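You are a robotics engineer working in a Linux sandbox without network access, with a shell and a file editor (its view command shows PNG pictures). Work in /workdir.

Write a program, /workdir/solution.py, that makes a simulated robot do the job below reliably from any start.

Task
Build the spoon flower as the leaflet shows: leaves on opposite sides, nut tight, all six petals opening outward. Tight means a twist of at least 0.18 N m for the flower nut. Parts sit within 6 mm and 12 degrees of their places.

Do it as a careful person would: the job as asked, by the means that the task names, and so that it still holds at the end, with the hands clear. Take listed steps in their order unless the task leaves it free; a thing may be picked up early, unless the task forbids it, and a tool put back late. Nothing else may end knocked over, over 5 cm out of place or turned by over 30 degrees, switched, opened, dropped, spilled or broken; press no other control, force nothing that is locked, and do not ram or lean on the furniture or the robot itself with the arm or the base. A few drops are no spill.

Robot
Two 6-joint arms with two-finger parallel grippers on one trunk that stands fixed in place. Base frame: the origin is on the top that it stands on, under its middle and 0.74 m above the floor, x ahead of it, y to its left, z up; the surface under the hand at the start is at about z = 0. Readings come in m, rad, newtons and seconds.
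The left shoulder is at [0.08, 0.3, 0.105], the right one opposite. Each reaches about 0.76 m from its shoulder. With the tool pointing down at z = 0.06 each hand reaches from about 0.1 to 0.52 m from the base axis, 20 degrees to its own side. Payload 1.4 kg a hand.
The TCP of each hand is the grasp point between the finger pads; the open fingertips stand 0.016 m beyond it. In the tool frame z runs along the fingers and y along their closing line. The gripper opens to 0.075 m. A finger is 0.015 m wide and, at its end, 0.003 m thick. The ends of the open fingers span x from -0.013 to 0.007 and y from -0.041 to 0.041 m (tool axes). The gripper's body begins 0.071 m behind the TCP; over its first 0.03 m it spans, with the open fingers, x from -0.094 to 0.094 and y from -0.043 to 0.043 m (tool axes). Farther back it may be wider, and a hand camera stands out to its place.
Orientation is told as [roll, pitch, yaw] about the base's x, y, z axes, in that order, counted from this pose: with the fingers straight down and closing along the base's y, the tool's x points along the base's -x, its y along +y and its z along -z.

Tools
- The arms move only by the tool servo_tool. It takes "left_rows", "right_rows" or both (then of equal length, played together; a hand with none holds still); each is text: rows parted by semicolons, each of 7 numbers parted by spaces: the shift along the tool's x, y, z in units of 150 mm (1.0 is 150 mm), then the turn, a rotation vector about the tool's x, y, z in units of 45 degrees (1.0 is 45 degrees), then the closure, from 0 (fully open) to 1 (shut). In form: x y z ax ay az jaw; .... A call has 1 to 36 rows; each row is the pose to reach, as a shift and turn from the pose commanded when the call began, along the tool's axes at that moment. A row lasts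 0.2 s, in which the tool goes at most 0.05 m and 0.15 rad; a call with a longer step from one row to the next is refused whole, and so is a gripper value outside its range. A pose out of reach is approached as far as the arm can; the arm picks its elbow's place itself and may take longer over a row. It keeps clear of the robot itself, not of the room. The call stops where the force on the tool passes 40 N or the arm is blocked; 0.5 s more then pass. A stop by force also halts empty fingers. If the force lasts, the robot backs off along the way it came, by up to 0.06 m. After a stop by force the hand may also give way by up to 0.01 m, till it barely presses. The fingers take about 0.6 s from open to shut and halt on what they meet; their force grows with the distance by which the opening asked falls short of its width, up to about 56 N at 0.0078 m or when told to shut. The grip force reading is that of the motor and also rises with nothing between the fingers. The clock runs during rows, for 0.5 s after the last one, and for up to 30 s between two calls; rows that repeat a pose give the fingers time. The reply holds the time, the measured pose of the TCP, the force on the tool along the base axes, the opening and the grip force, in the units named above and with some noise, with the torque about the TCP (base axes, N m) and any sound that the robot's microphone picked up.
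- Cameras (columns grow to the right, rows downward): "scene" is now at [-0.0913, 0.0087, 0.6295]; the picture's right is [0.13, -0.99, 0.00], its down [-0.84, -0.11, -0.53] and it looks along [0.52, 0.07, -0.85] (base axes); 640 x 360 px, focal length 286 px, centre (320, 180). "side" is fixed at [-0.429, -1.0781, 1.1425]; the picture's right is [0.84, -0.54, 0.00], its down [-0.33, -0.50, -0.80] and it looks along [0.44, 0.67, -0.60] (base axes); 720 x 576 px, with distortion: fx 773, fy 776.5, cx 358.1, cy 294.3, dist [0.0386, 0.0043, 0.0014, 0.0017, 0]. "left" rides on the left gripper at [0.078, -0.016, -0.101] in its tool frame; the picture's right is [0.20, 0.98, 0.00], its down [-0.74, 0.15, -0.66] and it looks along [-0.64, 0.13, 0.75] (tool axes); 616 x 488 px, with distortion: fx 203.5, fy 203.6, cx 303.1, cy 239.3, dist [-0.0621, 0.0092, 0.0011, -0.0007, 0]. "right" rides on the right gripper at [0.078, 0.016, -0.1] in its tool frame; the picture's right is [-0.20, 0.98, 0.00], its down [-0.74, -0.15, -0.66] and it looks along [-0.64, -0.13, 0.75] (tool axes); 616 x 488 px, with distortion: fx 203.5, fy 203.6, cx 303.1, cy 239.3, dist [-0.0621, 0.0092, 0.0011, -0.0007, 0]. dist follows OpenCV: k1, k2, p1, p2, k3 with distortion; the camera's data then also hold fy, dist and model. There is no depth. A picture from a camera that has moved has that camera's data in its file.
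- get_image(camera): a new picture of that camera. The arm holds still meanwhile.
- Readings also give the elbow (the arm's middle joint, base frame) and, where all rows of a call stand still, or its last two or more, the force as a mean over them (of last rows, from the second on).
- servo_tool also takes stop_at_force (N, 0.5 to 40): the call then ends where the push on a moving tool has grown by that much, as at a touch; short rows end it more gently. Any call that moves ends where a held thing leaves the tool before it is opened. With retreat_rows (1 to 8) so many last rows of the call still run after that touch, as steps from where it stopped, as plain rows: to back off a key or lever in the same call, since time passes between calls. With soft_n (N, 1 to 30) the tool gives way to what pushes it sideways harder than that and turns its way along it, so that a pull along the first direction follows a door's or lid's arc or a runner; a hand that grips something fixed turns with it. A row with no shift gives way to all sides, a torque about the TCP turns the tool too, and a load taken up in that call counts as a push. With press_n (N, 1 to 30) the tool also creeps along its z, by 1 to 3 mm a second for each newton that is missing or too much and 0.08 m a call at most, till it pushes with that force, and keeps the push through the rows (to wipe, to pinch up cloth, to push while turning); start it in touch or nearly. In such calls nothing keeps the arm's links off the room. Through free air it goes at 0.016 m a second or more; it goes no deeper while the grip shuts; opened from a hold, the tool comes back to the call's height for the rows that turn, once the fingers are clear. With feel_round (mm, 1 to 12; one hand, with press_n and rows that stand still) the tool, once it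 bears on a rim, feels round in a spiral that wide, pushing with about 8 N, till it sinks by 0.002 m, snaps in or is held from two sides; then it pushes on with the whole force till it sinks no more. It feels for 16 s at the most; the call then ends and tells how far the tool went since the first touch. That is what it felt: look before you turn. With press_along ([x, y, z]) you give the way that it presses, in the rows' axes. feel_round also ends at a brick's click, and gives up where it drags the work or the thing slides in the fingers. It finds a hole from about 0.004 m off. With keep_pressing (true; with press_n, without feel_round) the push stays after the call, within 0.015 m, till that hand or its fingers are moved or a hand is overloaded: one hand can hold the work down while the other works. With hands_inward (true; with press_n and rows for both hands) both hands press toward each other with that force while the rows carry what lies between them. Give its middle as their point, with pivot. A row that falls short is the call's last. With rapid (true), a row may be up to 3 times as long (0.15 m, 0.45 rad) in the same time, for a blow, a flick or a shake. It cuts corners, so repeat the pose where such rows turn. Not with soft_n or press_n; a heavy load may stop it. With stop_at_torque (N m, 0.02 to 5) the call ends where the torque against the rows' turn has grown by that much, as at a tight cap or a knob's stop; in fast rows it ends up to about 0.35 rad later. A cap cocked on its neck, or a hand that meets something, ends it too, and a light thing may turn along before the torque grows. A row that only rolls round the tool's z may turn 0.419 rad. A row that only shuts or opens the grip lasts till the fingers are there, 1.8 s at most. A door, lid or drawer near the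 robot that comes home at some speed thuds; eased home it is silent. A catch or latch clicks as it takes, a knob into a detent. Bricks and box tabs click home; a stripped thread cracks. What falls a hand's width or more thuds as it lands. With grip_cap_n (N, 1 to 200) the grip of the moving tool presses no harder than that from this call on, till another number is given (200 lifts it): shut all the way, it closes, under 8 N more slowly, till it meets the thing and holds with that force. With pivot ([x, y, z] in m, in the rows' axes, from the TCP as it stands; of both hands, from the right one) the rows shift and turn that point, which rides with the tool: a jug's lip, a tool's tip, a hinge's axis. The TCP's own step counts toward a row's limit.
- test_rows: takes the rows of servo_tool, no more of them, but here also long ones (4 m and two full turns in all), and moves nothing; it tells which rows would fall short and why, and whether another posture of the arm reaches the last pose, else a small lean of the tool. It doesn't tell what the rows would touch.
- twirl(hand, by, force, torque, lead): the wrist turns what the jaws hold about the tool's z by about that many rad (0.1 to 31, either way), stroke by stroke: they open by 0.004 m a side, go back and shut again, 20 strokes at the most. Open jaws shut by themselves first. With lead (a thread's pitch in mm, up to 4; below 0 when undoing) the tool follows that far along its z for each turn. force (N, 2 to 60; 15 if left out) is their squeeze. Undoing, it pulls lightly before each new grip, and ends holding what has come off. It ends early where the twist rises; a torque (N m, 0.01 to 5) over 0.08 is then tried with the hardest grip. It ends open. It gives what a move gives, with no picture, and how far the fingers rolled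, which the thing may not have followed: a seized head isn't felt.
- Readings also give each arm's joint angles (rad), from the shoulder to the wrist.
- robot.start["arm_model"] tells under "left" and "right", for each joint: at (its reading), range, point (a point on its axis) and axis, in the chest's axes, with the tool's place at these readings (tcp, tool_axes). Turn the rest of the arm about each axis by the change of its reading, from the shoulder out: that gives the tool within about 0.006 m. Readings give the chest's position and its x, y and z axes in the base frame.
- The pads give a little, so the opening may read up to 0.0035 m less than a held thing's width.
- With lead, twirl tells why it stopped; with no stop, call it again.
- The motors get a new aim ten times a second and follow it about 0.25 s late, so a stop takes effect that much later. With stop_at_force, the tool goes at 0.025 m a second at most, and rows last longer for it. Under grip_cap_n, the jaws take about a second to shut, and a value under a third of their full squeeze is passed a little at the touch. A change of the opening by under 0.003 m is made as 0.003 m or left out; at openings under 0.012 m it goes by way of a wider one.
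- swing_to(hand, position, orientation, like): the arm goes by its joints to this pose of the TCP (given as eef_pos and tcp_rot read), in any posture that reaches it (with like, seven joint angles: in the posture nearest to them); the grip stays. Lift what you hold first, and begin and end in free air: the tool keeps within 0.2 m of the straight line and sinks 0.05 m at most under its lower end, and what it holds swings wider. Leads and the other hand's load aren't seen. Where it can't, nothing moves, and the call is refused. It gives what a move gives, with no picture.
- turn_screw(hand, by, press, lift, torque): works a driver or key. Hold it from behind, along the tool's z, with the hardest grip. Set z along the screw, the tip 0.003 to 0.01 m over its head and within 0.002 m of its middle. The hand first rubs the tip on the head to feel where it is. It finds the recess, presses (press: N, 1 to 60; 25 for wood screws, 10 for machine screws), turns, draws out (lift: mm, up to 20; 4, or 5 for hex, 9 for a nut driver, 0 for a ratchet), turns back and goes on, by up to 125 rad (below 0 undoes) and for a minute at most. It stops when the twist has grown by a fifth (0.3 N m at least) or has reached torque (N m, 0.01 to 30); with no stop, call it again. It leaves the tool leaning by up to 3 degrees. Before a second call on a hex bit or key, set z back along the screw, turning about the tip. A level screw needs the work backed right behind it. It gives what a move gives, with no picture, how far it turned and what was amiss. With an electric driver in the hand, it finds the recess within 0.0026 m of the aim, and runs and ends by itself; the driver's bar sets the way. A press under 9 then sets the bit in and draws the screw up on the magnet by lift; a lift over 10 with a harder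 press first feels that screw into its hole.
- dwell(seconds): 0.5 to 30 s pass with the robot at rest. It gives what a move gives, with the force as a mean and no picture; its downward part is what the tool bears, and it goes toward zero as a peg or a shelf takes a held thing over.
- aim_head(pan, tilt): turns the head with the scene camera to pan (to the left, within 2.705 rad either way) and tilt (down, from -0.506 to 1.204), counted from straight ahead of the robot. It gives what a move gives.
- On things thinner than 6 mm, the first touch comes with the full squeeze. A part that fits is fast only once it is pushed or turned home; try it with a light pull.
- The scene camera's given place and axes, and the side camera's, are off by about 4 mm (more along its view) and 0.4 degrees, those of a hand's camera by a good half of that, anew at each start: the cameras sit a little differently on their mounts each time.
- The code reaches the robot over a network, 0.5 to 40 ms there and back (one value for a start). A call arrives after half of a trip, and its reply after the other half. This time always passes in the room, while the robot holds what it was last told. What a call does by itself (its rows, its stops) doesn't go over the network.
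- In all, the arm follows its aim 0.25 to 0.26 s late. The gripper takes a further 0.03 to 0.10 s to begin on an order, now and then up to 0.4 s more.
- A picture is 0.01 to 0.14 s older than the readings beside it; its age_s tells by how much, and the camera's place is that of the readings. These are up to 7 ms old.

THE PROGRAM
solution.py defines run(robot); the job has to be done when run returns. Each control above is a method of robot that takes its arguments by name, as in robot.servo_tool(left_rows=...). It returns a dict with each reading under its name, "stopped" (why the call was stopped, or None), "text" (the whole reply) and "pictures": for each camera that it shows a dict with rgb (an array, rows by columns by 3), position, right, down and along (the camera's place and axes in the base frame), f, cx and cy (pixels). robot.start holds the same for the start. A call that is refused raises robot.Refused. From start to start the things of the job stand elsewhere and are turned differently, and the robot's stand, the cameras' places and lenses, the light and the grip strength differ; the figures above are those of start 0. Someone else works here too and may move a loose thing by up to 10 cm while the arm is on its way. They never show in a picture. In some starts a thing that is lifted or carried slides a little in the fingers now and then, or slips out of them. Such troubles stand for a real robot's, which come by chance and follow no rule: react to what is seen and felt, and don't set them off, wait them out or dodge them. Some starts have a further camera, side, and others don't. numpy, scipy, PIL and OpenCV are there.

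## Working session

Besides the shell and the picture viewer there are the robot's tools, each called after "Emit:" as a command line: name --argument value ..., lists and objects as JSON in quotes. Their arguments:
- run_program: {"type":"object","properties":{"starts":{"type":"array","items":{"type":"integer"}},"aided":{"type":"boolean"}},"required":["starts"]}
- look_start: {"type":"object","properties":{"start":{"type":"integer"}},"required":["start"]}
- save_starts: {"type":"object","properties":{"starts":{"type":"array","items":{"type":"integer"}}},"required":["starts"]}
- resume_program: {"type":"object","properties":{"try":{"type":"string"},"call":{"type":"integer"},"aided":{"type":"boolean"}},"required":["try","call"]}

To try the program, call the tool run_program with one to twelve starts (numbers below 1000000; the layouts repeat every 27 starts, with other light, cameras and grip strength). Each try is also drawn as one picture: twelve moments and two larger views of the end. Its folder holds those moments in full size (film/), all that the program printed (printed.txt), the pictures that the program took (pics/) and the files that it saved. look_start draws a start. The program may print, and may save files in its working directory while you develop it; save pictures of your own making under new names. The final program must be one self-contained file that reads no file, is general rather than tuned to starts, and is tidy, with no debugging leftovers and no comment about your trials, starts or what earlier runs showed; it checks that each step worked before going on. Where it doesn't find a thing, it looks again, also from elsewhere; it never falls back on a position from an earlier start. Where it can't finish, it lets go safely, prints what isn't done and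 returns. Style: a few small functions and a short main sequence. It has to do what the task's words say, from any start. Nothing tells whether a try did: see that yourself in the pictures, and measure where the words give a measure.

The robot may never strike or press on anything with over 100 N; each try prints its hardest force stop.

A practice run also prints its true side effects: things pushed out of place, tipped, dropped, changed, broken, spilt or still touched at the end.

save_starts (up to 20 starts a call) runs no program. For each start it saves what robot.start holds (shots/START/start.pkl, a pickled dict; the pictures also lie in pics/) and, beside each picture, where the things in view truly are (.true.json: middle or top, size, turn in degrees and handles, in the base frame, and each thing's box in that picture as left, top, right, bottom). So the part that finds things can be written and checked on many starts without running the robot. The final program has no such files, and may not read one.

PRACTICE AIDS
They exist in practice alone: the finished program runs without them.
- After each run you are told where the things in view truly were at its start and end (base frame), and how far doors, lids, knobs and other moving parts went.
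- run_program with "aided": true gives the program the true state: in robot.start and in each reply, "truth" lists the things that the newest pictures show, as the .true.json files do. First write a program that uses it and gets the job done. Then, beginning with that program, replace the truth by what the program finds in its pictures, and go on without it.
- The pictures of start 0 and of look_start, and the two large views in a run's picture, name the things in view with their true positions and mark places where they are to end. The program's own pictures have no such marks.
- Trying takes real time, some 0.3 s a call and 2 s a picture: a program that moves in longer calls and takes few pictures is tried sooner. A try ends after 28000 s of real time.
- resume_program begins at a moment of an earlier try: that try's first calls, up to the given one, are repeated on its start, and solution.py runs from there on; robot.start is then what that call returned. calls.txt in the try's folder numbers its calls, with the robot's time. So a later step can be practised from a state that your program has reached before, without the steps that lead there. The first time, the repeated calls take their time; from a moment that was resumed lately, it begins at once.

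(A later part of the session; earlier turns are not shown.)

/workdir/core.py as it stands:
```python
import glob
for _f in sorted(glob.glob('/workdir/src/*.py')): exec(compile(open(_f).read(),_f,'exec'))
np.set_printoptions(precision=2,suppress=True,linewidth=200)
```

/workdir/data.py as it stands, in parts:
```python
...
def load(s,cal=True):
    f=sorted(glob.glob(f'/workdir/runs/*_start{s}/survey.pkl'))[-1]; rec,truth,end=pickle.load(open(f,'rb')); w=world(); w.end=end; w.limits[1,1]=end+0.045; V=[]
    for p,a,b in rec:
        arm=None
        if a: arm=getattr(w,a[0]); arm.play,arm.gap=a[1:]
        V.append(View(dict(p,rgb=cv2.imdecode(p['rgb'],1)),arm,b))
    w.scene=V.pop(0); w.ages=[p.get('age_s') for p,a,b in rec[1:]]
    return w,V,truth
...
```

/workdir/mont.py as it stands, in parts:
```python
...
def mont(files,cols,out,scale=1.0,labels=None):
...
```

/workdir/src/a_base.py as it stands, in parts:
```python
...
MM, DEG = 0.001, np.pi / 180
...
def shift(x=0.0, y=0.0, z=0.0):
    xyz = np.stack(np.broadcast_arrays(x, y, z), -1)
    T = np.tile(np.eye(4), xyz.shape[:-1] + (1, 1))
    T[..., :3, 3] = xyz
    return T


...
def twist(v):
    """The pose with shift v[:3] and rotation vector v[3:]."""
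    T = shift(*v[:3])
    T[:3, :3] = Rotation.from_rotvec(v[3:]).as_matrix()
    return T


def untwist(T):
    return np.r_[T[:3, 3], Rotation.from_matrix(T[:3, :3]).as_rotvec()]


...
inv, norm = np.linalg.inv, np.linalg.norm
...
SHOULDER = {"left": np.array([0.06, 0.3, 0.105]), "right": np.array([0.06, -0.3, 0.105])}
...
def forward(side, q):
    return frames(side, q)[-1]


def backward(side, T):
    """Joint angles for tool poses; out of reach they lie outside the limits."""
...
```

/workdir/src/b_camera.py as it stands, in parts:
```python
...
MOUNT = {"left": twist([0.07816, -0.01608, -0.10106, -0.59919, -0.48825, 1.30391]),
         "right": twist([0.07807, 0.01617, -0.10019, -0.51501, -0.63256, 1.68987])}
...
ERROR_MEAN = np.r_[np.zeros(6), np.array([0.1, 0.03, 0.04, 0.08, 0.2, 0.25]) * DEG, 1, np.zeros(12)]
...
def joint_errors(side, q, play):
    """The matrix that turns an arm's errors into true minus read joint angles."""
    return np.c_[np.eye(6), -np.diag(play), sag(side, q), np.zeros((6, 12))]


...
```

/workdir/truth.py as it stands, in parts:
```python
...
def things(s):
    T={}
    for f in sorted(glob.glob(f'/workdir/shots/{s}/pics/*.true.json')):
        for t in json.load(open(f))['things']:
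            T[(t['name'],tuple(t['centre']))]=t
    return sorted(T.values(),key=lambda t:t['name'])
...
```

```bash
cd /workdir; cat src/h_grasp.py src/i_try.py src/j_survey.py src/k_find.py
```

```text
# ---------------------------------------------------------------- choosing a grasp

PAD = shift(2 * MM, 0, 11.5 * MM)      # the spot on the finger pads that meets a part
BOWL = np.array([21.3, 0, 50.1])       # where a petal is widest
WIDTH = {"sleeve": 16 * MM, "leaf": 18 * MM, "holder": 47.2 * MM, "disc": 30 * MM, "nut": 25 * MM, "petal": 37 * MM}
SPARE, LIFT = 12 * MM, 35 * MM         # how much wider than a part the fingers open, and from how high they come
LYING = {"leaf": turn("y", 20 * DEG), "petal": turn("y", 58 * DEG)}


@functools.cache
def grasps(kind):
    """Poses of the hand in the part's frame."""
    around = np.arange(0, 360, 12)
    spots, yaws, tilts = {
        "sleeve": ([(0, 0, 18), (0, 0, 25)], around, np.arange(0, 91, 9)),
        "leaf": ([(0, 0, 6), (0, 0, 8.5)], (-150, -30, 30, 150), np.arange(-20, 66, 5)),
        "holder": ([(0, 0, 12.5)], np.arange(30, 360, 60), np.arange(-10, 46, 5)),
        "disc": ([(0, 0, 7.7)], around, np.arange(0, 41, 5)),
        "nut": ([(0, 0, 19)], around, np.arange(0, 41, 5)),
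        "petal": ([BOWL], (0, 180), np.arange(-180, 180, 4)),
    }[kind]
    poses = np.array([shift(*np.array(spot) * MM) @ pointing(yaw * DEG, tilt * DEG) @ inv(PAD)
                      for spot in spots for yaw in yaws for tilt in tilts])
    balls = carry(poses, hand_balls("left", WIDTH[kind] + 4 * MM))
    return poses[(cKDTree(SHAPES[kind].skin).query(balls[..., :3])[0] - balls[..., 3]).min(1) > MM]


def room_at(space, poses, gap, load=None):
    """The clearance at these hand poses; out of easy reach it is negative."""
    q = space.arm.joints(poses)
    room, near = np.full(poses.shape[:-2], -1.0), slack(q) > 4 * DEG
    if near.any():
        room[near] = space.clearance(q[near], gap, load)
    return room


def room_to_pick(space, poses, width):
    """The clearance while the hand comes down to these poses and shuts."""
    room = room_at(space, poses, width + SPARE)
    for lift, gap in (LIFT, width + SPARE), (LIFT / 3, width + SPARE), (0, width):
        good = room > -2 * MM
        room[good] = np.minimum(room[good], room_at(space, shift(z=lift) @ poses[good], gap))
    return room


def resting(kind, x, y, yaw, lean=None):
    """The pose of a part that rests on the bench."""
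    lean = LYING.get(kind, np.eye(4)) if lean is None else lean
    middle = apply(lean, SHAPES[kind].middle)[0]
    return shift(x, y) @ turn("z", yaw) @ shift(-middle[0], -middle[1], -apply(lean, SHAPES[kind].points)[:, 2].min()) @ lean


def better_place(world, part, wanted):
    """An arm, a grasp and a place to put the part, from where the left hand can take it as wanted."""
    width, best = WIDTH[part.kind], (-np.inf, None)
    spaces = {arm: world.space(arm, [part], alone=True) for arm in world.arms}
    rooms = {arm: room_to_pick(space, part.T @ grasps(part.kind), width) for arm, space in spaces.items()}
    least = min(MM, max(room.max() for room in rooms.values()) - MM)
    if least < -3 * MM:
        raise Failed(f"no room to take a {part.kind}")
    lean = turn("y", np.pi / 2) if part.kind == "sleeve" and abs(part.T[2, 2]) < 0.5 else None
    for attempt in range(600):
        place = resting(part.kind, RNG.uniform(0.12, 0.5), RNG.uniform(-0.2, 0.5), RNG.uniform(0, 2 * np.pi), lean)
        if spaces[world.left].tree.query(apply(place, part.shape.skin[::10]))[0].min() < 22 * MM:
            continue
        after = min(room_to_pick(spaces[world.left], place @ wanted[::1 + len(wanted) // 40], width).max(), 3 * MM)
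        for arm, room in rooms.items():
            good = np.flatnonzero(room >= least)
            good = RNG.permutation(good)[:40]
            there = room_to_pick(spaces[arm], place @ grasps(part.kind)[good], width)
            merit = np.minimum(room[good], 5 * MM) + np.minimum(there, 3 * MM) + max(after, -0.02) - norm(place[:2, 3] - [0.3, 0.2]) / 200
            if len(good) and there[merit.argmax()] > 0 and merit.max() > best[0]:
                best = merit.max(), (arm, grasps(part.kind)[good[merit.argmax()]], place, after > 0)
        if attempt > 60 and best[1] and best[1][3]:
            break
    if not best[1]:
        raise Failed(f"no place for a {part.kind}")
    return best[1][:3]
def viewpoint(world, arm, point, direction, screens):
    """Joint angles from which the arm's camera best tells where the point lies along that direction."""
    q = RNG.uniform(LOW + 0.1, HIGH - 0.1, (40000, 6))
    q[:, 0] = heading(point - SHOULDER[arm.side]) + RNG.normal(0, 0.4, len(q))
    C = arm.true(q) @ arm.mount()
    P, D = np.einsum("nji,nj->ni", C[:, :3, :3], point - C[:, :3, 3]), np.einsum("nji,j->ni", C[:, :3, :3], direction)
    rise = unit(C[:, :3, 3] - point)[:, 2]
    good = (P[:, 2] > 0.07) & (abs(P[:, :2]) < [1.0, 0.75] * P[:, 2:]).all(1) & (rise > 0.15) & (rise < 0.65)
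    q, C, P, D = q[good], C[good], P[good], D[good]
    merit = norm(np.cross(unit(P), D), axis=1) ** 3 / np.maximum(P[:, 2], 0.11)
    best = np.argsort(-merit)[:300]
    for i in best[world.space(arm).clearance(q[best], arm.gap) > 8 * MM]:
        near = point + np.r_[np.eye(3), -np.eye(3)] * 6 * MM
        if not any(solid.hides(apply(inv(S), C[i, :3, 3])[0], apply(inv(S), near), 0).any()
                   for solids, S in screens + [(hand_solids(arm.gap), arm.true(q[i]))] for solid in solids):
            return q[i]
    raise Failed("no place to watch from")


PINCHES = np.array([shift(z=13 * MM) @ turn("x", lean * DEG) @ turn("z", roll * DEG) @ inv(PAD)
                    for lean in range(-90, 91, 15) for roll in (-90, 90)])


def plan_regrasp(world, part, wanted):
    left, right = world.arms
    n = 40000
    q = RNG.uniform(LOW + 0.15, HIGH - 0.15, (n, 6))
    q[:, 0] = RNG.uniform(-1.5, -0.3, n)
    P = left.true(q) @ part.hold
    P = P[(abs(P[:, :3, 3] - [0.3, 0, 0.2]) < [0.15, 0.2, 0.12]).all(1)].repeat(8, 0)
    new, pinch = wanted[RNG.integers(len(wanted), size=len(P))], PINCHES[RNG.integers(len(PINCHES), size=len(P))]
    hands = [(left, P @ inv(part.hold)), (left, P @ new), (right, P @ pinch)]
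    ease = np.min([slack(arm.joints(T @ shift(z=-back))) for arm, T in hands for back in (0, 0.03)], 0)
    good = np.flatnonzero(ease > 8 * DEG)[:400]
    room = np.min([room_at(world.space(arm, [part], True), T[good], 0.05) for arm, T in hands], 0)
    first, second, vice = [np.concatenate(body(arm, arm.joints(T[good]), 0.04), -2)[:, ::2] for arm, T in hands]
    merit = np.min([room, apart(first, vice), apart(second, vice)], 0).clip(max=0.02) + 0.03 * np.minimum(ease[good], 0.4) - 0.02 * P[good, 2, 3]
    i = good[merit.argmax()]
    print("regrasp", len(P), len(good), P[i, :3, 3], ease[i] / DEG, room[merit.argmax()], apart(first, vice)[merit.argmax()], apart(second, vice)[merit.argmax()], [arm.joints(T[i]) / DEG for arm, T in hands])
    return P[i], new[i], pinch[i]
# ---------------------------------------------------------------- looking over the bench

def grid(x, y, z, pitch):
    return np.stack(np.meshgrid(*[np.arange(a, b + pitch / 2, pitch) for a, b in (x, y, z)], indexing="ij"), -1)


def bench_end(view):
    """The y of the bench's left end."""
    cells = grid((-0.05, 0.5), (-0.2, 1.1), (0, 0), 4 * MM)[:, :, 0]
    pixels = view.project(cells)
    tone, shown = sample(tones(view), pixels), view.shows(pixels)
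    usual = np.median(tone[shown & (abs(cells) < 0.2).all(-1)], 0)
    bare = shown & (abs(tone - usual) < [0.55, 0.1, 0.15]).all(-1)
    label = cv2.connectedComponents(bare.astype(np.uint8))[1]
    bare &= np.bincount(label.ravel())[label] > 400
    return cells[0, np.flatnonzero(bare.sum(0) > 8)[-1], 1]


def lookouts(world, arm, targets, count, covered):
    """Hand poses that show the targets from near by, above all those that are little covered so far."""
    q = RNG.uniform(LOW + 0.15, HIGH - 0.15, (150000, 6))
    q[:, 0] = heading(targets[RNG.integers(len(targets), size=len(q))] - SHOULDER[arm.side]) + RNG.normal(0, 0.2, len(q))
    hand = arm.true(q)
    camera = hand @ arm.mount()
    good = np.flatnonzero((camera[:, 2, 2] < -0.55) & (abs(camera[:, 2, 3] - 0.27) < 0.09) & (hand[:, 2, 3] > 0.16)
                          & (abs(camera[:, :2, 3] - targets[:, :2].mean(0)) < [0.35, 0.55]).all(1))[:2500]
    good = good[world.space(arm).clearance(q[good], arm.gap) > 15 * MM]
    q, hand, camera = q[good], hand[good], camera[good]
    P = apply(inv(camera), targets)
    worth = (abs(P[..., :2]) < [1.3, 1.05] * P[..., 2:]).all(-1) * camera[:, 2:3, 3] / np.maximum(norm(P, axis=-1), 0.28) ** 5
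    for solid in hand_solids(arm.gap):
        worth *= ~solid.hides(arm.mount()[:3, 3], apply(arm.mount(), P.reshape(-1, 3)), 5 * MM).reshape(worth.shape)
    chosen = []
    for _ in range(count):
        best = np.log(20 + covered + worth).sum(1).argmax()
        chosen.append(best)
        covered += worth[best]
        worth[norm(camera[:, :3, 3] - camera[best, :3, 3], axis=1) < 0.08] *= 0.2
    return hand[sorted(chosen, key=lambda i: q[i, 5])]


def tour(world, counts):
    """Pictures of the work place by both hands' cameras."""
    targets = grid((0.02, 0.62), (world.end - 0.76, world.end), (0, 0), 0.05).reshape(-1, 3)
    views, covered = [], np.zeros(len(targets))
    for arm, count in zip(world.arms[::-1], counts):
        world.park(world.other(arm))
        for T in lookouts(world, arm, targets, count, covered):
            world.move(arm, T)
            views.append(world.look(arm))
    return views


def wake(world):
    """Lifts both hands, finds the bench's end and takes all that stands on the bench to be tall."""
    for arm in world.arms:
        arm.travel([FOLDED + [arm.q[0], 0, 0, 0, 0, 0]])
    world.robot.aim_head(pan=0.4, tilt=1.05)
    world.end = bench_end(world.look())
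    world.limits[1, 1] = world.end + 0.045
    world.clutter = np.vstack([grid((0.26, 0.54), (-0.8, 1), (0.195, 0.195), 0.01).reshape(-1, 3),
                               grid((0.54, 0.8), (-0.8, 1), (0.2, 0.28), 0.01).reshape(-1, 3)])
# ---------------------------------------------------------------- finding things

# Colours, as two channels less those of the bench.
COLOURS = {"bench": (0, 0), "wood": (0.34, 0.75), "green": (-0.65, 0.15), "orange": (0.8, 0.95), "yellow": (0.35, 1.5),
           "steel": (-0.07, -0.22), "slate": (-0.15, -0.48)}
# Each kind of thing: its colour, how many there are and the pitches in which it can lie.
KINDS = {"stand": ("slate", 1, [0]), "stem board": ("wood", 1, [0]), "petal board": ("wood", 1, [0]),
         "holder": ("steel", 1, [0]), "petal": ("steel", 6, [58, -130]), "leaf": ("green", 2, [20]),
         "sleeve": ("green", 3, [0, 90]), "disc": ("orange", 1, [0]), "nut": ("yellow", 1, [0])}
PITCH = 3 * MM


def colours(view, cells):
    """The number of each pixel's colour; the bench's own colour is read at the cells."""
    pixels = view.project(cells)
    tone = sample(tones(view), pixels)[view.shows(pixels)]
    usual = np.median(tone, 0)
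    for width in 3, 2, 1.5, 1, 1:
        usual = tone[np.argsort((abs(tone - usual) / [0.5, 0.1, 0.15]).max(1))[:int(len(tone) * 0.2 * width) + 1]].mean(0)
    return norm((tones(view) - usual)[:, :, None, 1:] - np.float32(list(COLOURS.values())), axis=-1).argmin(-1).astype(np.uint8)


class Votes:
    """For each small cell above the bench, the share of the cameras that see it in each colour."""

    def __init__(self, views, end):
        self.cells = grid((-0.05, 0.7), (end - 0.9, end + 0.03), (0, 0.06), PITCH).astype(np.float32)
        self.share = np.zeros((len(COLOURS),) + self.cells.shape[:-1], np.float32)
        for view in views:
            view.colours = colours(view, self.cells[30:180:3, 50:-10:3, 0])
            pixels = view.project(self.cells)
            weight = view.shows(pixels) / np.maximum(norm(self.cells - view.eye, axis=-1), 0.25) ** 3
            seen = sample(view.colours, pixels.round())
            for k, share in enumerate(self.share):
                share += weight * (seen == k)
        self.share /= self.share.sum(0) + 10

    def at(self, colour, points):
        index = np.moveaxis((points - self.cells[0, 0, 0]) / PITCH, -1, 0)
        return ndimage.map_coordinates(self.share[list(COLOURS).index(colour)], index, order=1, mode="nearest")

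    def peaks(self, kind):
        """Places where the kind's colour stands out in a patch of about its size."""
        colour, count, _ = KINDS[kind]
        size = np.sort(np.ptp(SHAPES[kind].points, axis=0))[0 if kind == "stand" else 1] / PITCH / 3.5
        share = self.share[list(COLOURS).index(colour)]
        patch = ndimage.gaussian_filter(share, (size, size, 1)) - ndimage.gaussian_filter(share, (2 * size, 2 * size, 1))
        top = patch.max(2)
        i, j = np.nonzero((top == ndimage.maximum_filter(top, int(2 * size) + 1)) & (top > 0.025))
        best = np.argsort(-top[i, j])[:2 * count + 6]
        return self.cells[i, j, patch[i, j].argmax(1)][best].astype(float)


@functools.cache
def probes(kind, pitch):
    """The pose of a thing that lies at the origin in that pitch, points just inside its outline and others just outside."""
    lean = turn("y", pitch * DEG)
    skin = apply(lean, SHAPES[kind].skin)
    origin = shift(*-skin[:, :2].mean(0), -skin[:, 2].min())
    skin = apply(origin, skin)
    skin = skin[skin[:, 2] < (0.021 if kind == "stand" else 1)]
    width, seen = np.ptp(skin[:, 1]), skin[RNG.integers(len(skin), size=9000)]
    step = unit(RNG.normal(size=seen.shape) * [1, 1, 0]) * RNG.uniform(6 * MM, 6 * MM + width / 5, (len(seen), 1))
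    outside = cKDTree(skin[:, :2]).query((seen + step)[:, :2])[0] > 4 * MM
    return origin @ lean, seen[outside][:150], (seen + step)[outside][:150]


def guess(votes, kind, pitch, place, yaw):
    """The pose near that place and yaw that best suits the votes, and how well it does."""
    colour, (lying, inside, outside) = KINDS[kind][0], probes(kind, pitch)
    size = np.ptp(inside[:, :2], axis=0).max()
    tries = RNG.uniform(-1, 1, (300, 4)) * [size / 5, size / 5, 10 * MM, np.pi / 2] + [*place[:2], 6 * MM, yaw]
    for scale in 0.7, 0.4, 0.2, 0.1, 0:
        tries[:, 2] = tries[:, 2].clip(-4 * MM, 0.05 * (size < 0.1))
        T = shift(*tries[:, :3].T) @ turn("z", tries[:, 3])
        merit = (votes.at(colour, apply(T, inside)) - votes.at(colour, apply(T, outside))).mean(1)
        order = np.argsort(-merit)
        tries = tries[order[:20]].repeat(8, 0) + RNG.normal(0, scale, (160, 4)) * [size / 12, size / 12, 8 * MM, 0.4]
    return T[order[0]] @ lying, merit[order[0]]


def candidates(votes, views, kind):
    """Things of that kind that the views may show, the likeliest first."""
    found = []
    for place, pitch in itertools.product(votes.peaks(kind), KINDS[kind][2]):
        for yaw in (0, np.pi) if kind in ("petal", "leaf") else (0,):
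            T, merit = guess(votes, kind, pitch, place, yaw)
            near = nearest_views(views, place)
            if merit > 0.15 and len(near) > 1:
                T, edges = fit(SHAPES[kind], T, near, [8 * MM] * 3 + [10 * DEG] * 3, (5, 4, 3, 2, 2, 1.5, 1.5), loose=1.2 * MM)
                found.append((edges * (0.5 + merit), Part(kind, T), merit, edges))
    return sorted(found, key=lambda each: -each[0])


def nearest_views(views, point, count=8):
    return sorted((v for v in views if v.shows(v.project(point))), key=lambda v: norm(v.eye - point))[:count]
```

```bash
cd /workdir; cat xlib.py x2.py; echo ------; cat x1.py data.py; echo -----; cat t16.py t17.py t18.py; echo ----; cat mock.py viz.py
```

```text
import sys,pickle,os,time; sys.path.insert(0,'/workdir')
from viz import over,crop
from mont import mont
np.set_printoptions(precision=2,suppress=True,linewidth=200)
NAME={'stem sleeve':'sleeve','spoon leaf':'leaf','petal holder':'holder','centre disc':'disc','flower nut':'nut','spoon petal':'petal'}
U6=np.array([MM]*3+[DEG]*3); IMS=[];LAB=[];VIEW=[]
def truth_pose(t):
    k=NAME[t['name']]; return k,shift(*t['centre'])@turn('z',t['yaw']*DEG)@turn('y',t['tilt']*DEG)@shift(*-SHAPES[k].middle)
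def snap(a,tgt,label='',half=0.045,shapes=()):
    v=a.look(); VIEW[:]=[v]; IMS.append(crop(v,tgt,half,300,[(apply(T,outline(SHAPES[k],T,v)[0]),(0,0,255)) for k,T in shapes])); LAB.append(label); return v
def tell(w,k,p,label=''):
    tr=w.robot.get_image(camera='scene')['truth']; t=min([t for t in tr if NAME.get(t['name'],t['name'])==k],key=lambda t:norm(np.array(t['centre'][:len(p)])-p)); print(label,k,t['centre'],t['yaw'],t['tilt']); return t
def setup(robot):
    w=World(robot); err,W,P=pickle.load(open('/workdir/err25.pkl','rb'))
    for a in w.arms: a.errors=err[a.side]; a.base=W
    w.clutter=np.vstack([P[(P[:,2]>0.05)&((P[:,0]>0.53)|(P[:,1]<-0.33))]]+[shift(*c)[:3,3]+np.mgrid[-a:a:.004,-b:b:.004,.005:.011:.005].reshape(3,-1).T for c,a,b in(((.37,.28,0),.135,.075),((.363,-.072,0),.14,.085))])
    w.clutter=np.vstack([w.clutter,np.mgrid[.3:.46:.008,-.62:-.335:.008,0:.05:.008].reshape(3,-1).T])
    w.limits=np.array([[-0.35,-0.8,-1],[0.8,0.49,2]])
    w.stand=Part('stand',shift(0.36,0.095,0)@turn('z',-np.pi/2)); w.stand.built=True
    w.parts=[w.stand]+[Part(*truth_pose(t)) for t in robot.get_image(camera='scene')['truth'] if t['name'] in NAME]
    for p in w.parts: p.built=norm(p.middle[:2]-[0.36,0.095])<0.05
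    print(len(w.parts),'parts'); return w
def take(w,a,part,g,force=30):
    G=part.T@g; U=shift(z=LIFT)@G; a.grip(WIDTH[part.kind]+SPARE); w.move(a,U); a.settle(U,1.5*MM); N=shift(z=0.008)@G; a.glide(U,N,0.004); a.settle(N,1.5*MM,5); a.glide(N,G)
    if norm((a.pose-G)[:3,3])>2*MM: a.settle(G,2*MM,4)
    miss=(inv(G)@a.pose)[:3,3]/MM; a.grip(0,force); print(' take',a.side,part.kind,'gap',a.gap,'miss',miss,'tilt',round(np.arccos(-g[2,2])/DEG))
    part.arm,part.hold=a,inv(a.pose)@part.T; part.hold=shift(y=-apply(part.hold,apply(g@PAD,[0,0,0]))[0,1])@part.hold; a.glide(G,shift(z=0.04)@G,0.008)
    v=a.look(); T,sc=fit(part.shape,a.pose@part.hold,[v],[1.5*MM]*3+[3*DEG]*3,(6,4,3,2,2,1.5)); print('  in hand',untwist(inv(a.pose@part.hold)@T)/U6,round(sc,2))
    if a.gap<WIDTH[part.kind]-4*MM: raise Failed('missed')
def put(w,a,part,place):
    G=shift(z=MM)@place@inv(part.hold); U=shift(z=LIFT)@G; w.move(a,U); a.glide(U,G); a.grip(WIDTH[part.kind]+SPARE); part.arm=None; part.T=place; a.glide(G,U,0.008)
def fetch(w,part,wanted,merit):
    for i in range(3):
        room=room_to_pick(w.space(w.left,[part],True),part.T@wanted,WIDTH[part.kind])
        if room.max()>0.5*MM: return take(w,w.left,part,wanted[(np.minimum(room,4*MM)/MM+merit-99*(room<0.5*MM)).argmax()])
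        t=time.time(); a,g,place=better_place(w,part,wanted); print('stage',place[:2,3],time.time()-t); take(w,a,part,g); put(w,a,part,place)
PECKS=[(0,0)]+[p[:2] for p in ring(1.7,0,6)]+[p[:2] for p in ring(3.2,0,12)]
def peck(L,A,depth,pecks=PECKS):
    for p in pecks:
        top=shift(*np.array(p)*MM)@A; L.settle(top,tries=1); z=L.pose[2,3]; low=shift(z=-depth)@top; L.glide(top,low,0.0015); lag=depth-(z-L.pose[2,3]); print('   peck',np.round(p,1),'lag',round(lag/MM,1),(L.pose-low)[:2,3]/MM)
        if lag<2.5*MM: top[:2,3]=L.pose[:2,3]; return top
        L.glide(low,top,0.004)
    raise Failed('peck')
def lower(L,A,steps,stop=0.004,z0=0):
    B=B0=shift(z=-z0)@A
    for dz in steps:
        B=shift(z=-dz)@A; L.glide(B0,B,0.0015); B0=B; print('  ',dz,(L.pose-B)[:3,3]/MM,L.reply['left_contact_force'])
        if (L.pose-B)[2,3]>stop: break
    return B
def thread(w,part,yaws,prefer,depths,let=True):
    L=w.left; g=grasps(part.kind); P=shift(0.36,0.095,0.194)@turn('z',np.array(yaws)*DEG); q=L.joints(P[:,None]@g)
    tilt=np.arccos(-g[:,2,2])/DEG; sl=np.minimum(slack(q),slack(L.joints(shift(z=0.012)@P[:,None]@g)))/DEG
    sc=np.minimum(sl,8)-abs(tilt-prefer)*0.1-abs(q[...,4])/DEG*0.02; ok=sl.max(0)>4
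    fetch(w,part,g[ok],sc.max(0)[ok]); q=L.joints(P@inv(part.hold)); P=P[(np.minimum(slack(q)/DEG,8)-abs(q[...,4])/DEG*0.02).argmax()]
    A=P@inv(part.hold); w.move(L,shift(z=0.012)@A); L.settle(A); snap(L,P[:3,3],part.kind,shapes=[(part.kind,L.pose@part.hold),('stand',w.stand.T)])
    A=peck(L,A,depths[0]); B=lower(L,A,depths[1:],z0=depths[0]); snap(L,L.pose[:3,3],'low',0.06)
    if let:
        L.grip(WIDTH[part.kind]+SPARE); part.arm=None; w.robot.dwell(seconds=0.5); part.T=truth_pose(tell(w,part.kind,(L.pose@part.hold)[:3,3]-[0,0,0.005]))[1]; part.built=True; L.glide(B,B@shift(z=-0.045),0.01)
    return B
def loose(w,k): return [p for p in w.parts if p.kind==k and not p.built]
def run(robot):
    w=setup(robot)
    try: main(w,w.left,w.right)
    finally:
        if IMS: mont(IMS,6,'/workdir/v/a.png',1,LAB)
def alpha(g): return np.arctan2(g[...,0,2],-g[...,2,2])/DEG
def socket(w,k): return shift(0.36,0.095,0.152)@turn('z',(HY+60*k)*DEG)@shift(0.0205,0,0.0045)
def wanted_for(w,S):
    g=grasps('petal'); sp=w.space(w.left,[],True); room=np.min([room_at(sp,shift(z=z)@S@g,gap) for z,gap in((0,0.047),(0.025,0.037))],0)
    sl=slack(w.left.joints(shift(z=0.025)@S@g))/DEG; ok=(room>2*MM)&(sl>6); print('alphas',alpha(g[ok]).round()); return g[ok]
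def insert(w,part,S):
    L,R=w.arms; H=inv(part.hold); A=shift(z=0.018)@S@H; w.move(L,shift(z=0.01)@A); L.settle(A); tip=apply(S,[0,0,0.016])[0]
    R.grip(0.004); q=viewpoint(w,R,tip,S[:3,0],[(hand_solids(L.gap),L.pose),(SHAPES['nut'].solids,shift(0.36,0.095,0.178))]); w.move(R,R.true(q))
    sh=[('petal',L.pose@part.hold),('holder',shift(0.36,0.095,0.152)@turn('z',HY*DEG))]
    snap(R,tip,'R',0.03); IMS.append(crop(VIEW[0],tip,0.06,300,[(apply(T,outline(SHAPES[k],T,VIEW[0])[0]),(0,0,255)) for k,T in sh])); LAB.append(''); snap(L,tip+[0,0,0.02],'L',0.06,sh)
    A=peck(L,A,0.011); B=lower(L,A,(0.016,0.02),z0=0.011); snap(R,tip,'in',0.03)
    L.grip(0.047); part.arm=None; part.T=S; part.built=True; L.glide(B,B@shift(z=-0.04),0.008); snap(R,tip,'free',0.06); tell(w,'petal',apply(S,SHAPES['petal'].middle)[0]); print(apply(S,SHAPES['petal'].middle))
def regrasp(w,part,wanted):
    L,R=w.arms; P,new,pinch=plan_regrasp(w,part,wanted); w.move(L,P@inv(part.hold)); L.settle(P@inv(part.hold),2*MM); P=L.pose@part.hold
    V=P@pinch; R.grip(0.024); w.move(R,V@shift(z=-0.03)); R.settle(V@shift(z=-0.03),1.5*MM); R.glide(V@shift(z=-0.03),V); R.settle(V,1*MM); snap(R,P[:3,3],'vice',0.05,[('petal',P)])
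    R.grip(0,40); print('vice gap',R.gap); T=L.pose; L.grip(0.049); part.arm,part.hold=R,inv(R.pose)@P; L.glide(T,T@shift(z=-0.03),0.008); snap(R,P[:3,3],'held',0.07,[('petal',R.pose@part.hold)])
    G=R.pose@part.hold@new; w.move(L,G@shift(z=-0.03)); L.settle(G@shift(z=-0.03),1.5*MM); snap(L,apply(P,BOWL*MM)[0],'before',0.06,[('petal',R.pose@part.hold)]); L.glide(G@shift(z=-0.03),G); L.settle(G,1*MM); L.grip(0,40); print('gap',L.gap)
    part.arm,part.hold=L,inv(L.pose)@R.pose@part.hold; T=R.pose; R.grip(0.024); R.glide(T,T@shift(z=-0.03),0.008); snap(R,P[:3,3],'after',0.07,[('petal',L.pose@part.hold)])
def petal(w,k,part):
    L=w.left; S=socket(w,k); g=wanted_for(w,S); sp=w.space(L,[part],True); room=room_to_pick(sp,part.T@g,0.037)
    if room.max()>0.5*MM: take(w,L,part,g[(np.minimum(room,3*MM)/MM+alpha(g)*0.02).argmax()],40)
    else:
        a=grasps('petal'); room=room_to_pick(sp,part.T@a,0.037); take(w,L,part,a[(np.minimum(room,3*MM)/MM-abs(alpha(a)-50)*0.02).argmax()],40); regrasp(w,part,g)
    print('alpha',alpha(inv(part.hold))); insert(w,part,S)
def near(w,x,y): return min(loose(w,'petal'),key=lambda p:norm(p.middle[:2]-[x,y]))
HY=-34
------
import pickle,time
def run(robot):
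    rec=[]; truth={}; gi=robot.get_image; init=View.__init__
    class R:
        def __getattr__(s,k): return getattr(robot,k)
        def get_image(s,**k):
            r=gi(**k)
            for t in r.get('truth',[]): truth[t['name'],tuple(t['centre'])]=t
            return r
    def hook(s,p,a,b):
        init(s,p,a,b); rec.append((dict(p,rgb=cv2.imencode('.png',p['rgb'])[1]),a and (a.side,a.play.copy(),a.gap),b))
    View.__init__=hook
    t=time.time(); w=World(R()); wake(w); V=tour(w,(10,14))
    pickle.dump((rec,list(truth.values()),w.end),open('survey.pkl','wb')); print(round(w.end,3),round(time.time()-t))
"""offline replay of survey records"""
from core import *
import pickle,glob,os,time
NAME={'stem sleeve':'sleeve','spoon leaf':'leaf','petal holder':'holder','centre disc':'disc','flower nut':'nut','spoon petal':'petal'}
def truth_pose(t):
    k=NAME[t['name']]; return k,shift(*t['centre'])@turn('z',t['yaw']*DEG)@turn('y',t['tilt']*DEG)@shift(*-SHAPES[k].middle)
def world():
    w=World.__new__(World); w.robot=None; w.arms=[]
    for side in('left','right'):
        a=Arm.__new__(Arm); a.side=side; a.errors,a.play,a.gap,a.bias=ERROR_MEAN.copy(),np.zeros(6),0.075,np.zeros(6); a.q=FOLDED+[0.4 if side=='left' else -0.4,0,0,0,0,0]; w.arms.append(a)
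    w.left,w.right=w.arms; w.parts=[]; w.stand=None; w.limits=np.array([[-0.35,-0.8,-1],[0.9,0.9,2]]); w.clutter=np.array([[0,0,-1.]]); return w
def load(s,cal=True):
    f=sorted(glob.glob(f'/workdir/runs/*_start{s}/survey.pkl'))[-1]; rec,truth,end=pickle.load(open(f,'rb')); w=world(); w.end=end; w.limits[1,1]=end+0.045; V=[]
    for p,a,b in rec:
        arm=None
        if a: arm=getattr(w,a[0]); arm.play,arm.gap=a[1:]
        V.append(View(dict(p,rgb=cv2.imdecode(p['rgb'],1)),arm,b))
    w.scene=V.pop(0); w.ages=[p.get('age_s') for p,a,b in rec[1:]]
    return w,V,truth
def kind(t): return NAME.get(t['name'],t['name'].replace(' parts','').replace('flower ',''))
-----
from data import *
from mont import mont
import sys
FLAT=np.array([0.03,0.03,1e-4,1e-4,1e-4,0.2]); ims=[]
for s in map(int,sys.argv[1:]):
    w,V,truth=load(s); t0=time.time(); Q=Votes(V,w.end); things=[]
    for k in('stand','stem board','petal board'):
        G=[guess(Q,k,0,p,0) for p in Q.peaks(k) if all(norm((p-t.middle)[:2])>0.1 for t in things)]; T,m=max(G,key=lambda g:g[1]); T[2,3]=0
        p=Part(k,T); p.spread=FLAT; things.append(p)
    first=[p.middle for p in things]
    calibrate(w.arms,V,things,(50,40,30,24,18,12,8,6,4,3,2,2,1.5))
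    print(s,round(time.time()-t0),end=' ')
    for p,f in zip(things,first): t=[t for t in truth if kind(t)==p.kind][0]; print(p.kind,((f-t['centre'])/MM)[:2].round(),((p.middle-t['centre'])/MM)[:2].round(1),round(wrap(heading(p.T[:,0])/DEG-t['yaw'],90),1),end='; ')
    print()
    for a in w.arms: print('  ',a.errors[:6]/DEG,a.errors[6:12]/DEG,round(a.errors[12],2),'base',a.errors[13:16]/MM,a.errors[16:19]/DEG,'cam',a.errors[19:22]/MM,a.errors[22:]/DEG)
    print('   noise/sigma',np.sqrt(np.mean([(v.noise/JOINT_NOISE)**2 for v in V],0)),'met',[int(100*np.concatenate([evidence(p.shape,p.T,v,1.5)[2] for p in things[1:]]+[[0]]).mean()) for v in V], 'age',np.round([min(w.ages),max(w.ages)],2))
from data import *
import sys,core
FLAT=np.array([0.03,0.03,1e-4,1e-4,1e-4,0.2]); out={}
for s in map(int,sys.argv[2:]):
    w,V,truth=load(s); Q=Votes(V,w.end); things=[]
    for k in('stand','stem board','petal board'):
        G=[guess(Q,k,0,p,0) for p in Q.peaks(k) if all(norm((p-t.middle)[:2])>0.1 for t in things)]; T,m=max(G,key=lambda g:g[1]); T[2,3]=0
        p=Part(k,T); p.spread=FLAT; things.append(p)
    calibrate(w.arms,V,things,(50,40,30,24,18,12,8,6,4,3,2))
    A=np.array([p.middle*[1,1,0] for p in things]); B=np.array([[t for t in truth if kind(t)==p.kind][0]['centre'] for p in things])*[1,1,0]
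    W=shift(*B.mean(0))@turn('z',heading(B[2]-B[1])-heading(A[2]-A[1]))@shift(*-A.mean(0))
    for t in truth:
        if t['name'] in NAME and t['tilt'] in (0,20,58) and kind(t)!='holder': p=Part(*truth_pose(t)); p.T=inv(W)@p.T; p.spread=np.array([1,1,1,.02*1e3,.02*1e3,.02*1e3])*MM; things.append(p)
    calibrate(w.arms,V,things,(4,3,2,2)); JOINT_NOISE[:]*=8; calibrate(w.arms,V,things,(4,3,2,2,1.5,1.5)); JOINT_NOISE[:]/=8
    met=[np.concatenate([evidence(p.shape,p.T,v,1.5)[2] for p in things]+[[0]]) for v in V]
    out[s]=[(v.arm.side,v.q,v.errors,W@v.T,m.mean(),m.sum()) for v,m in zip(V,met)]
pickle.dump(out,open(sys.argv[1],'wb'))
from data import *
from scipy.optimize import least_squares
D={**pickle.load(open('/tmp/a.pkl','rb')),**pickle.load(open('/tmp/b.pkl','rb'))}
U=np.array([MM]*3+[DEG]*3)
for s,R in D.items():
  for side in('left','right'):
    r=[x for x in R if x[0]==side and x[4]>0.35 and x[5]>150]
    if s==22:
        for _,q,E,T,m,n in r[:7]: H=T@inv(MOUNT[side]); F=forward(side,q); print('     ',(q/DEG).round(),((H-F)[:3,3]/MM).round(),Rotation.from_matrix((H@inv(F))[:3,:3]).as_rotvec()/DEG)
    def res(x,mode):
        e=ERROR_MEAN+x*ERROR_SPREAD*np.r_[np.ones(13),[mode[0]]*3,[mode[1]]*3,np.ones(6)]; B=shift(*SHOULDER[side])@twist(e[13:19])@shift(*-SHOULDER[side])
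        return np.r_[np.concatenate([untwist(inv(B@forward(side,q+E@e)@MOUNT[side]@twist(e[19:]))@T)/U/[1,1,1,.2,.2,.2] for _,q,E,T,m,n in r]),x],e
    for mode in((0,0),(10,3)):
        x=least_squares(lambda x:res(x,mode)[0],np.zeros(25)).x; rr,e=res(x,mode); print(s,side,len(r),mode,'rms',round(rr[:-25].std(),2),e[:6]/DEG,round(e[12],2),e[13:16]/MM,e[16:19]/DEG)
----
"""dry run: python3 mock.py START  (kinematics only, pictures are stale)"""
import sys,pickle,numpy as np,runpy,time
from scipy.spatial.transform import Rotation as Rot
from truth import things
import core
class Mock:
    class Refused(Exception): pass
    def __init__(s,n):
        s.start=pickle.load(open(f'/workdir/shots/{n}/start.pkl','rb')); s.truth=things(n); s.T={}; s.gap={'left':.075,'right':.075}; s.calls=0; s.t=0
        for h in s.gap:
            T=core.shift(*s.start[h+'_eef_pos']); T[:3,:3]=Rot.from_euler('xyz',s.start[h+'_tcp_rot']).as_matrix(); s.T[h]=T@core.DOWN
    def reply(s):
        r={'stopped':None,'text':'','time_s':s.t}; s.calls+=1
        for h,T in s.T.items(): r.update({h+'_eef_pos':T[:3,3].tolist(),h+'_tcp_rot':Rot.from_matrix((T@core.DOWN)[:3,:3]).as_euler('xyz').tolist(),h+'_finger_gap':s.gap[h],h+'_finger_force':0,h+'_contact_force':[0,0,0],h+'_wrist_torque':[0,0,0]})
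        return r
    def swing_to(s,**k): return s.reply()
    def dwell(s,**k): return s.reply()
    def aim_head(s,**k): return s.reply()
    def servo_tool(s,rapid=False,**k):
        for h in s.T:
            if h+'_rows' in k:
                R=np.array([r.split() for r in k[h+'_rows'].split(';')],float); assert len(R)<=36; P=[s.T[h]]+[s.T[h]@core.twist(r[:6]*np.repeat([.15,np.pi/4],3)) for r in R]
                for a,b in zip(P,P[1:]):
                    d=core.untwist(np.linalg.inv(a)@b); assert np.linalg.norm(d[:3])<.05*(1+2*rapid) and np.linalg.norm(d[3:])<.15*(1+2*rapid),d
                    if core.slack(core.backward(h,b))<0: print('mock: beyond limits',core.backward(h,b)/core.DEG)
                s.T[h]=P[-1]; s.gap[h]=max(0.075*(1-R[-1,6]),0.05 if R[-1,6]==1 else 0); s.t+=.2*len(R)+.5
        return s.reply()
    def get_image(s,camera):
        p=dict(s.start['pictures'][camera])
        if camera in s.T:
            C=s.T[camera]@core.MOUNT[camera]; p.update(position=C[:3,3],right=C[:3,0],down=C[:3,1],along=C[:3,2])
        return {'pictures':{camera:p},'truth':s.truth}
if __name__=='__main__':
    m=Mock(int(sys.argv[1])); t=time.time(); runpy.run_path('/workdir/solution.py')['run'](m); print('calls',m.calls,'sim',m.t,'real',time.time()-t)
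from core import *
from mont import mont
def crop(v,tgt,half=0.04,size=380,marks=(),gamma=0.8):
    """upright virtual view centred on tgt; marks: list of (points3d,colour)"""
    tgt=np.array(tgt,float); z=unit(tgt-v.eye); dist=norm(tgt-v.eye); x=unit(np.cross(z,[0,0,1.])); y=np.cross(z,x)
    u=(np.arange(size)-size/2+.5)/(size/2)*half; U,W=np.meshgrid(u,u)
    px=v.project(tgt+U[...,None]*x+W[...,None]*y).astype(np.float32)
    im=cv2.remap(np.ascontiguousarray(v.rgb[:,:,::-1]),px[...,0],px[...,1],cv2.INTER_CUBIC); im=(255*(im/255.)**gamma).astype(np.uint8)
    for P,c in marks:
        d=np.atleast_2d(P)-v.eye; s=dist/(d@z); a=((d@x)*s/half*size/2+size/2-.5); b=((d@y)*s/half*size/2+size/2-.5)
        for i,j in zip(a,b):
            if abs(i)<1e4 and abs(j)<1e4: cv2.circle(im,(int(i*16),int(j*16)),14,c,-1,cv2.LINE_AA,4)
    return im
def over(v,shape,T,half=0.04,size=380,tgt=None,screens=()):
    tgt=apply(T,shape.points.mean(0))[0] if tgt is None else tgt
    return crop(v,tgt,half,size,[(apply(T,outline(shape,T,v,screens)[0]),(0,0,255))])
```

```bash
cd /workdir; ls /tmp/*.pkl; cat > t19.py <<'E'
from data import *
from scipy.optimize import least_squares
D={**pickle.load(open('/tmp/a.pkl','rb')),**pickle.load(open('/tmp/b.pkl','rb'))}
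U=np.array([MM]*3+[DEG]*3); HOME=np.array([0,0.431,1.328,1.384,0,0])
SP=np.r_[np.array([0.5,2,2,3,2,2,0.06,0.03,0.04,0.06,0.15,0.2])*DEG,0.4,[30*MM]*3,[1*DEG]*3,[2*MM]*3,[0.25*DEG]*3]
tot={}
for s,R in D.items():
  for side in('left','right'):
    r=[x for x in R if x[0]==side and x[4]>0.35 and x[5]>150]
    S=shift(*SHOULDER[side])
    def model(e,q,E,mode):
        if mode==0: return S@twist(e[13:19])@inv(S)@forward(side,q+E@e)
        if mode==1: return S@twist(np.r_[0,0,0,e[16:19]])@inv(S)@forward(side,backward(side,shift(*e[13:16])@forward(side,q))+E@e)
        if mode==2: return S@twist(np.r_[e[13:16],0,e[17],0])@inv(S)@forward(side,q+E@e)
    def res(x,mode):
        e=ERROR_MEAN+x*SP
        return np.r_[np.concatenate([untwist(inv(model(e,q,E,mode)@MOUNT[side]@twist(e[19:]))@T)/U/[1,1,1,.2,.2,.2] for _,q,E,T,m,n in r]),x],e
    for mode in(0,1,2):
        x=least_squares(lambda x:res(x,mode)[0],np.zeros(25)).x; rr,e=res(x,mode); tot[mode]=tot.get(mode,0)+(rr**2).sum()
        h=(model(e,HOME,joint_errors(side,HOME,np.zeros(6)),mode)-forward(side,HOME))[:3,3]/MM
        if mode<2: print(s,side,len(r),mode,'rms',round(rr[:-25].std(),2),(e[:6]/DEG).round(1),round(e[12],2),(e[13:16]/MM).round(),(e[16:19]/DEG).round(1),'home',h.round(1))
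print(tot)
E
OMP_NUM_THREADS=1 python3 t19.py
```

```text
/tmp/a.pkl
/tmp/b.pkl
2 left 14 0 rms 1.1 [ 0.   0.6 -1.3 -1.1 -0.2  2.4] 1.09 [-6. -3. -0.] [-0.1 -0.8  0.1] home [1.9 0.5 0.5]
2 left 14 1 rms 1.1 [ 0.   0.6 -1.3 -1.  -0.2  2.4] 1.07 [-6. -3. -1.] [-0.1 -0.9  0.1] home [2.1 0.5 0.6]
2 right 10 0 rms 1.03 [-0.1 -0.1  0.3  0.7 -1.   1.6] 1.32 [ 7. -3.  0.] [ 0.2 -1.  -0.2] home [ 0.3 -1.  -0.1]
2 right 10 1 rms 1.02 [-0.1 -0.   0.4  0.7 -1.   1.6] 1.3 [ 7. -4.  0.] [ 0.2 -1.  -0.2] home [ 0.3 -1.2  0. ]
7 left 13 0 rms 1.66 [-0.   0.7 -0.3  3.2 -1.2 -3. ] 0.8 [12. -2.  1.] [-0.2 -0.5 -0.1] home [-0.8 -1.8  0.7]
7 left 13 1 rms 1.72 [-0.   0.7 -0.2  3.1 -1.1 -3. ] 0.75 [12. -2.  1.] [-0.2 -0.6 -0.2] home [-1.2 -2.1  0.9]
7 right 10 0 rms 0.97 [ 0.1  0.5 -0.6  0.1  0.5 -1.2] 1.05 [ 2. -4.  2.] [-0.1 -0.7  0.3] home [ 2.4 -4.5  1.9]
7 right 10 1 rms 0.96 [ 0.1  0.5 -0.6  0.1  0.5 -1.2] 1.05 [ 2. -4.  2.] [-0.1 -0.7  0.3] home [ 2.4 -4.5  1.9]
14 left 12 0 rms 0.98 [ 0.2  0.5 -1.  -5.   2.7 -2.1] 1.1 [-24.   6.   3.] [ 0.1 -0.8  0.7] home [-1.6  1.9  1.6]
14 left 12 1 rms 0.95 [ 0.1  0.5 -1.4 -4.6  2.5 -2.1] 1.14 [-23.   6.   1.] [ 0.  -1.   0.6] home [0.1 1.9 1.6]
14 right 10 0 rms 0.74 [-0.   0.2 -0.9  1.3 -0.3 -3.2] 0.87 [ 4.  2. -1.] [ 0.5 -0.5 -0.1] home [ 0.1 -0.6  1.2]
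14 right 10 1 rms 0.74 [-0.   0.2 -0.8  1.3 -0.3 -3.2] 0.87 [ 4.  2. -1.] [ 0.5 -0.5 -0.1] home [ 0.1 -0.6  1.2]
22 left 12 0 rms 0.9 [-0.  -0.4 -0.5 -3.7 -1.1 -0.4] 0.93 [-18.  -2.   2.] [-0.8 -0.9 -0.2] home [-2.2 -0.   5.3]
22 left 12 1 rms 0.86 [-0.  -0.4 -0.5 -3.6 -0.9 -0.5] 0.98 [-17.  -1.   2.] [-0.6 -1.  -0.1] home [-1.7  0.2  5.5]
22 right 10 0 rms 0.86 [-0.1  2.2 -1.1 -2.6 -0.4  2.2] 1.15 [-13.  -8.   5.] [ 0.9 -1.2 -0.4] home [ 0.3 -8.6 -2.8]
22 right 10 1 rms 0.87 [-0.1  2.2 -1.2 -2.5 -0.3  2.2] 1.16 [-13.  -8.   4.] [ 0.9 -1.2 -0.4] home [ 0.8 -8.7 -3. ]
11 left 13 0 rms 0.93 [-0.1  0.1 -2.3  0.  -2.   0.4] 2.06 [-3. -3. -3.] [-0.3 -0.7 -0.4] home [2.3 0.3 0. ]
11 left 13 1 rms 0.91 [-0.1  0.1 -2.3  0.  -2.   0.4] 2.07 [-3. -3. -3.] [-0.3 -0.7 -0.4] home [ 2.3  0.3 -0.1]
11 right 10 0 rms 0.93 [-0.   0.7  0.3  2.9  0.7  1.4] 1.43 [12. -4.  2.] [ 0.6 -1.2 -0.1] home [-3.6 -6.2  1. ]
11 right 10 1 rms 0.92 [-0.   0.8  0.2  3.   0.8  1.4] 1.46 [13. -5.  2.] [ 0.7 -1.3 -0.1] home [-2.8 -6.4  1. ]
{0: np.float64(859.5589241138827), 1: np.float64(859.0622255191528), 2: np.float64(979.9882364145117)}
```

```bash
cd /workdir; cat truth.py mont.py t15.py t13.py; python3 - <<'E'
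from truth import things
print([ [t['yaw'] for t in things(n) if t['name']=='flower stand'] for n in range(27)])
E
python3 - <<'E'
from mont import mont
import cv2
mont([cv2.imread(f'/workdir/shots/{n}/pics/000_scene.png') for n in (2,5,19,3,11,0)],3,'/workdir/v/a.png',1,[str(n) for n in (2,5,19,3,11,0)])
E
```

```text
import json,glob,sys
def things(s):
    T={}
    for f in sorted(glob.glob(f'/workdir/shots/{s}/pics/*.true.json')):
        for t in json.load(open(f))['things']:
            T[(t['name'],tuple(t['centre']))]=t
    return sorted(T.values(),key=lambda t:t['name'])
if __name__=='__main__':
  for s in sys.argv[1:]:
    print('--',s)
    for t in things(s):
        print('  %-13s'%t['name'],t['centre'],'yaw',t['yaw'],'tilt',t['tilt'],{k:v for k,v in t.items() if k not in('name','centre','yaw','tilt','box','size','foot_top_z')} or '')
import sys,cv2,numpy as np
def mont(files,cols,out,scale=1.0,labels=None):
    ims=[]
    for i,f in enumerate(files):
        im=cv2.imread(f) if isinstance(f,str) else f
        if scale!=1: im=cv2.resize(im,None,fx=scale,fy=scale,interpolation=cv2.INTER_CUBIC if scale>1 else cv2.INTER_AREA)
        im=im.copy()
        if labels: cv2.putText(im,str(labels[i]),(5,18),0,0.55,(0,255,255),1,cv2.LINE_AA)
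        ims.append(im)
    h=max(i.shape[0] for i in ims); w=max(i.shape[1] for i in ims)
    rows=(len(ims)+cols-1)//cols
    M=np.zeros((rows*h,cols*w,3),np.uint8)
    for k,i in enumerate(ims): M[k//cols*h:k//cols*h+i.shape[0],k%cols*w:k%cols*w+i.shape[1]]=i
    cv2.imwrite(out,M)
if __name__=='__main__':
    import os
    mont(sys.argv[4:],int(sys.argv[2]),sys.argv[1],float(sys.argv[3]),[os.path.basename(f) for f in sys.argv[4:]])
from data import *
import sys
def kind(t): return NAME.get(t['name'],t['name'].replace(' parts','').replace('flower ',''))
for s in map(int,sys.argv[1:]):
    w,V,truth=load(s); t0=time.time(); Q=Votes(V,w.end); A=[];B=[];K=[]
    for k in KINDS:
        out=[]; got=[]
        for sc,p,m,e in candidates(Q,V,k):
            c=p.middle; d=min([c-t['centre'] for t in truth if kind(t)==k],key=norm,default=c); dup=any(norm(c-g)<0.03 for g in got); got.append(c)
            if not dup:
                out.append(f"{m:.2f}/{e:.2f}{'+' if norm(d)<0.025 else '-'}")
                if norm(d)<0.025: A.append(c);B.append(c-d);K.append(k)
        print(' ',k,' '.join(out[:KINDS[k][1]+2]),end=';')
    A,B=np.array(A),np.array(B); R=Rotation.align_vectors(A-A.mean(0),B-B.mean(0))[0]; r=A-A.mean(0)-R.apply(B-B.mean(0))
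    print('\n',s,round(time.time()-t0),'shift',(A-B).mean(0)/MM,'rot',R.as_rotvec()/DEG,'scale',round((A-A.mean(0))[:,:2].std()/(B-B.mean(0))[:,:2].std(),4),'res',np.median(abs(r),0)/MM,[(k,(x/MM).round().tolist()) for k,x in zip(K,r) if norm(x)>4*MM])
from data import *
from mont import mont
import sys
ims=[]
for s in map(int,sys.argv[1:]):
    t=time.time(); w,V,truth=load(s); print(s,w.miss,len(w.points),time.time()-t,[t['name'] for t in truth if t['name'] not in NAME])
    G=grid((-0.06,0.7),(w.end-0.85,w.end+0.05),(0.008,0.008),0.001)[::-1,::-1,0]; S=[]
    for v in V:
        px=v.project(G); im=sample(v.rgb,px).astype(np.float16); im[~v.shows(px)|(norm(G-v.eye,axis=-1)>0.5)]=np.nan; S.append(im)
    S=np.sort(np.array(S),0); n=(S[...,:1]==S[...,:1]).sum(0); M=np.nan_to_num(np.take_along_axis(S,(n//2)[None].clip(max=len(S)-1),0)[0]); ims.append(M[...,::-1].astype(np.uint8))
    print(np.array([np.r_[v.eye,v.T[2,2]] for v in V]).T)
mont(ims,2,'v/b.png')
mont([(v.rgb*(0.5+0.5*v.open[...,None]))[...,::-1].astype(np.uint8) for v in V],6,'v/a.png',0.5)
[[], [], [], [], [], [], [], [], [], [], [], [], [], [], [], [], [], [], [], [], [], [], [], [], [], [], []]
```

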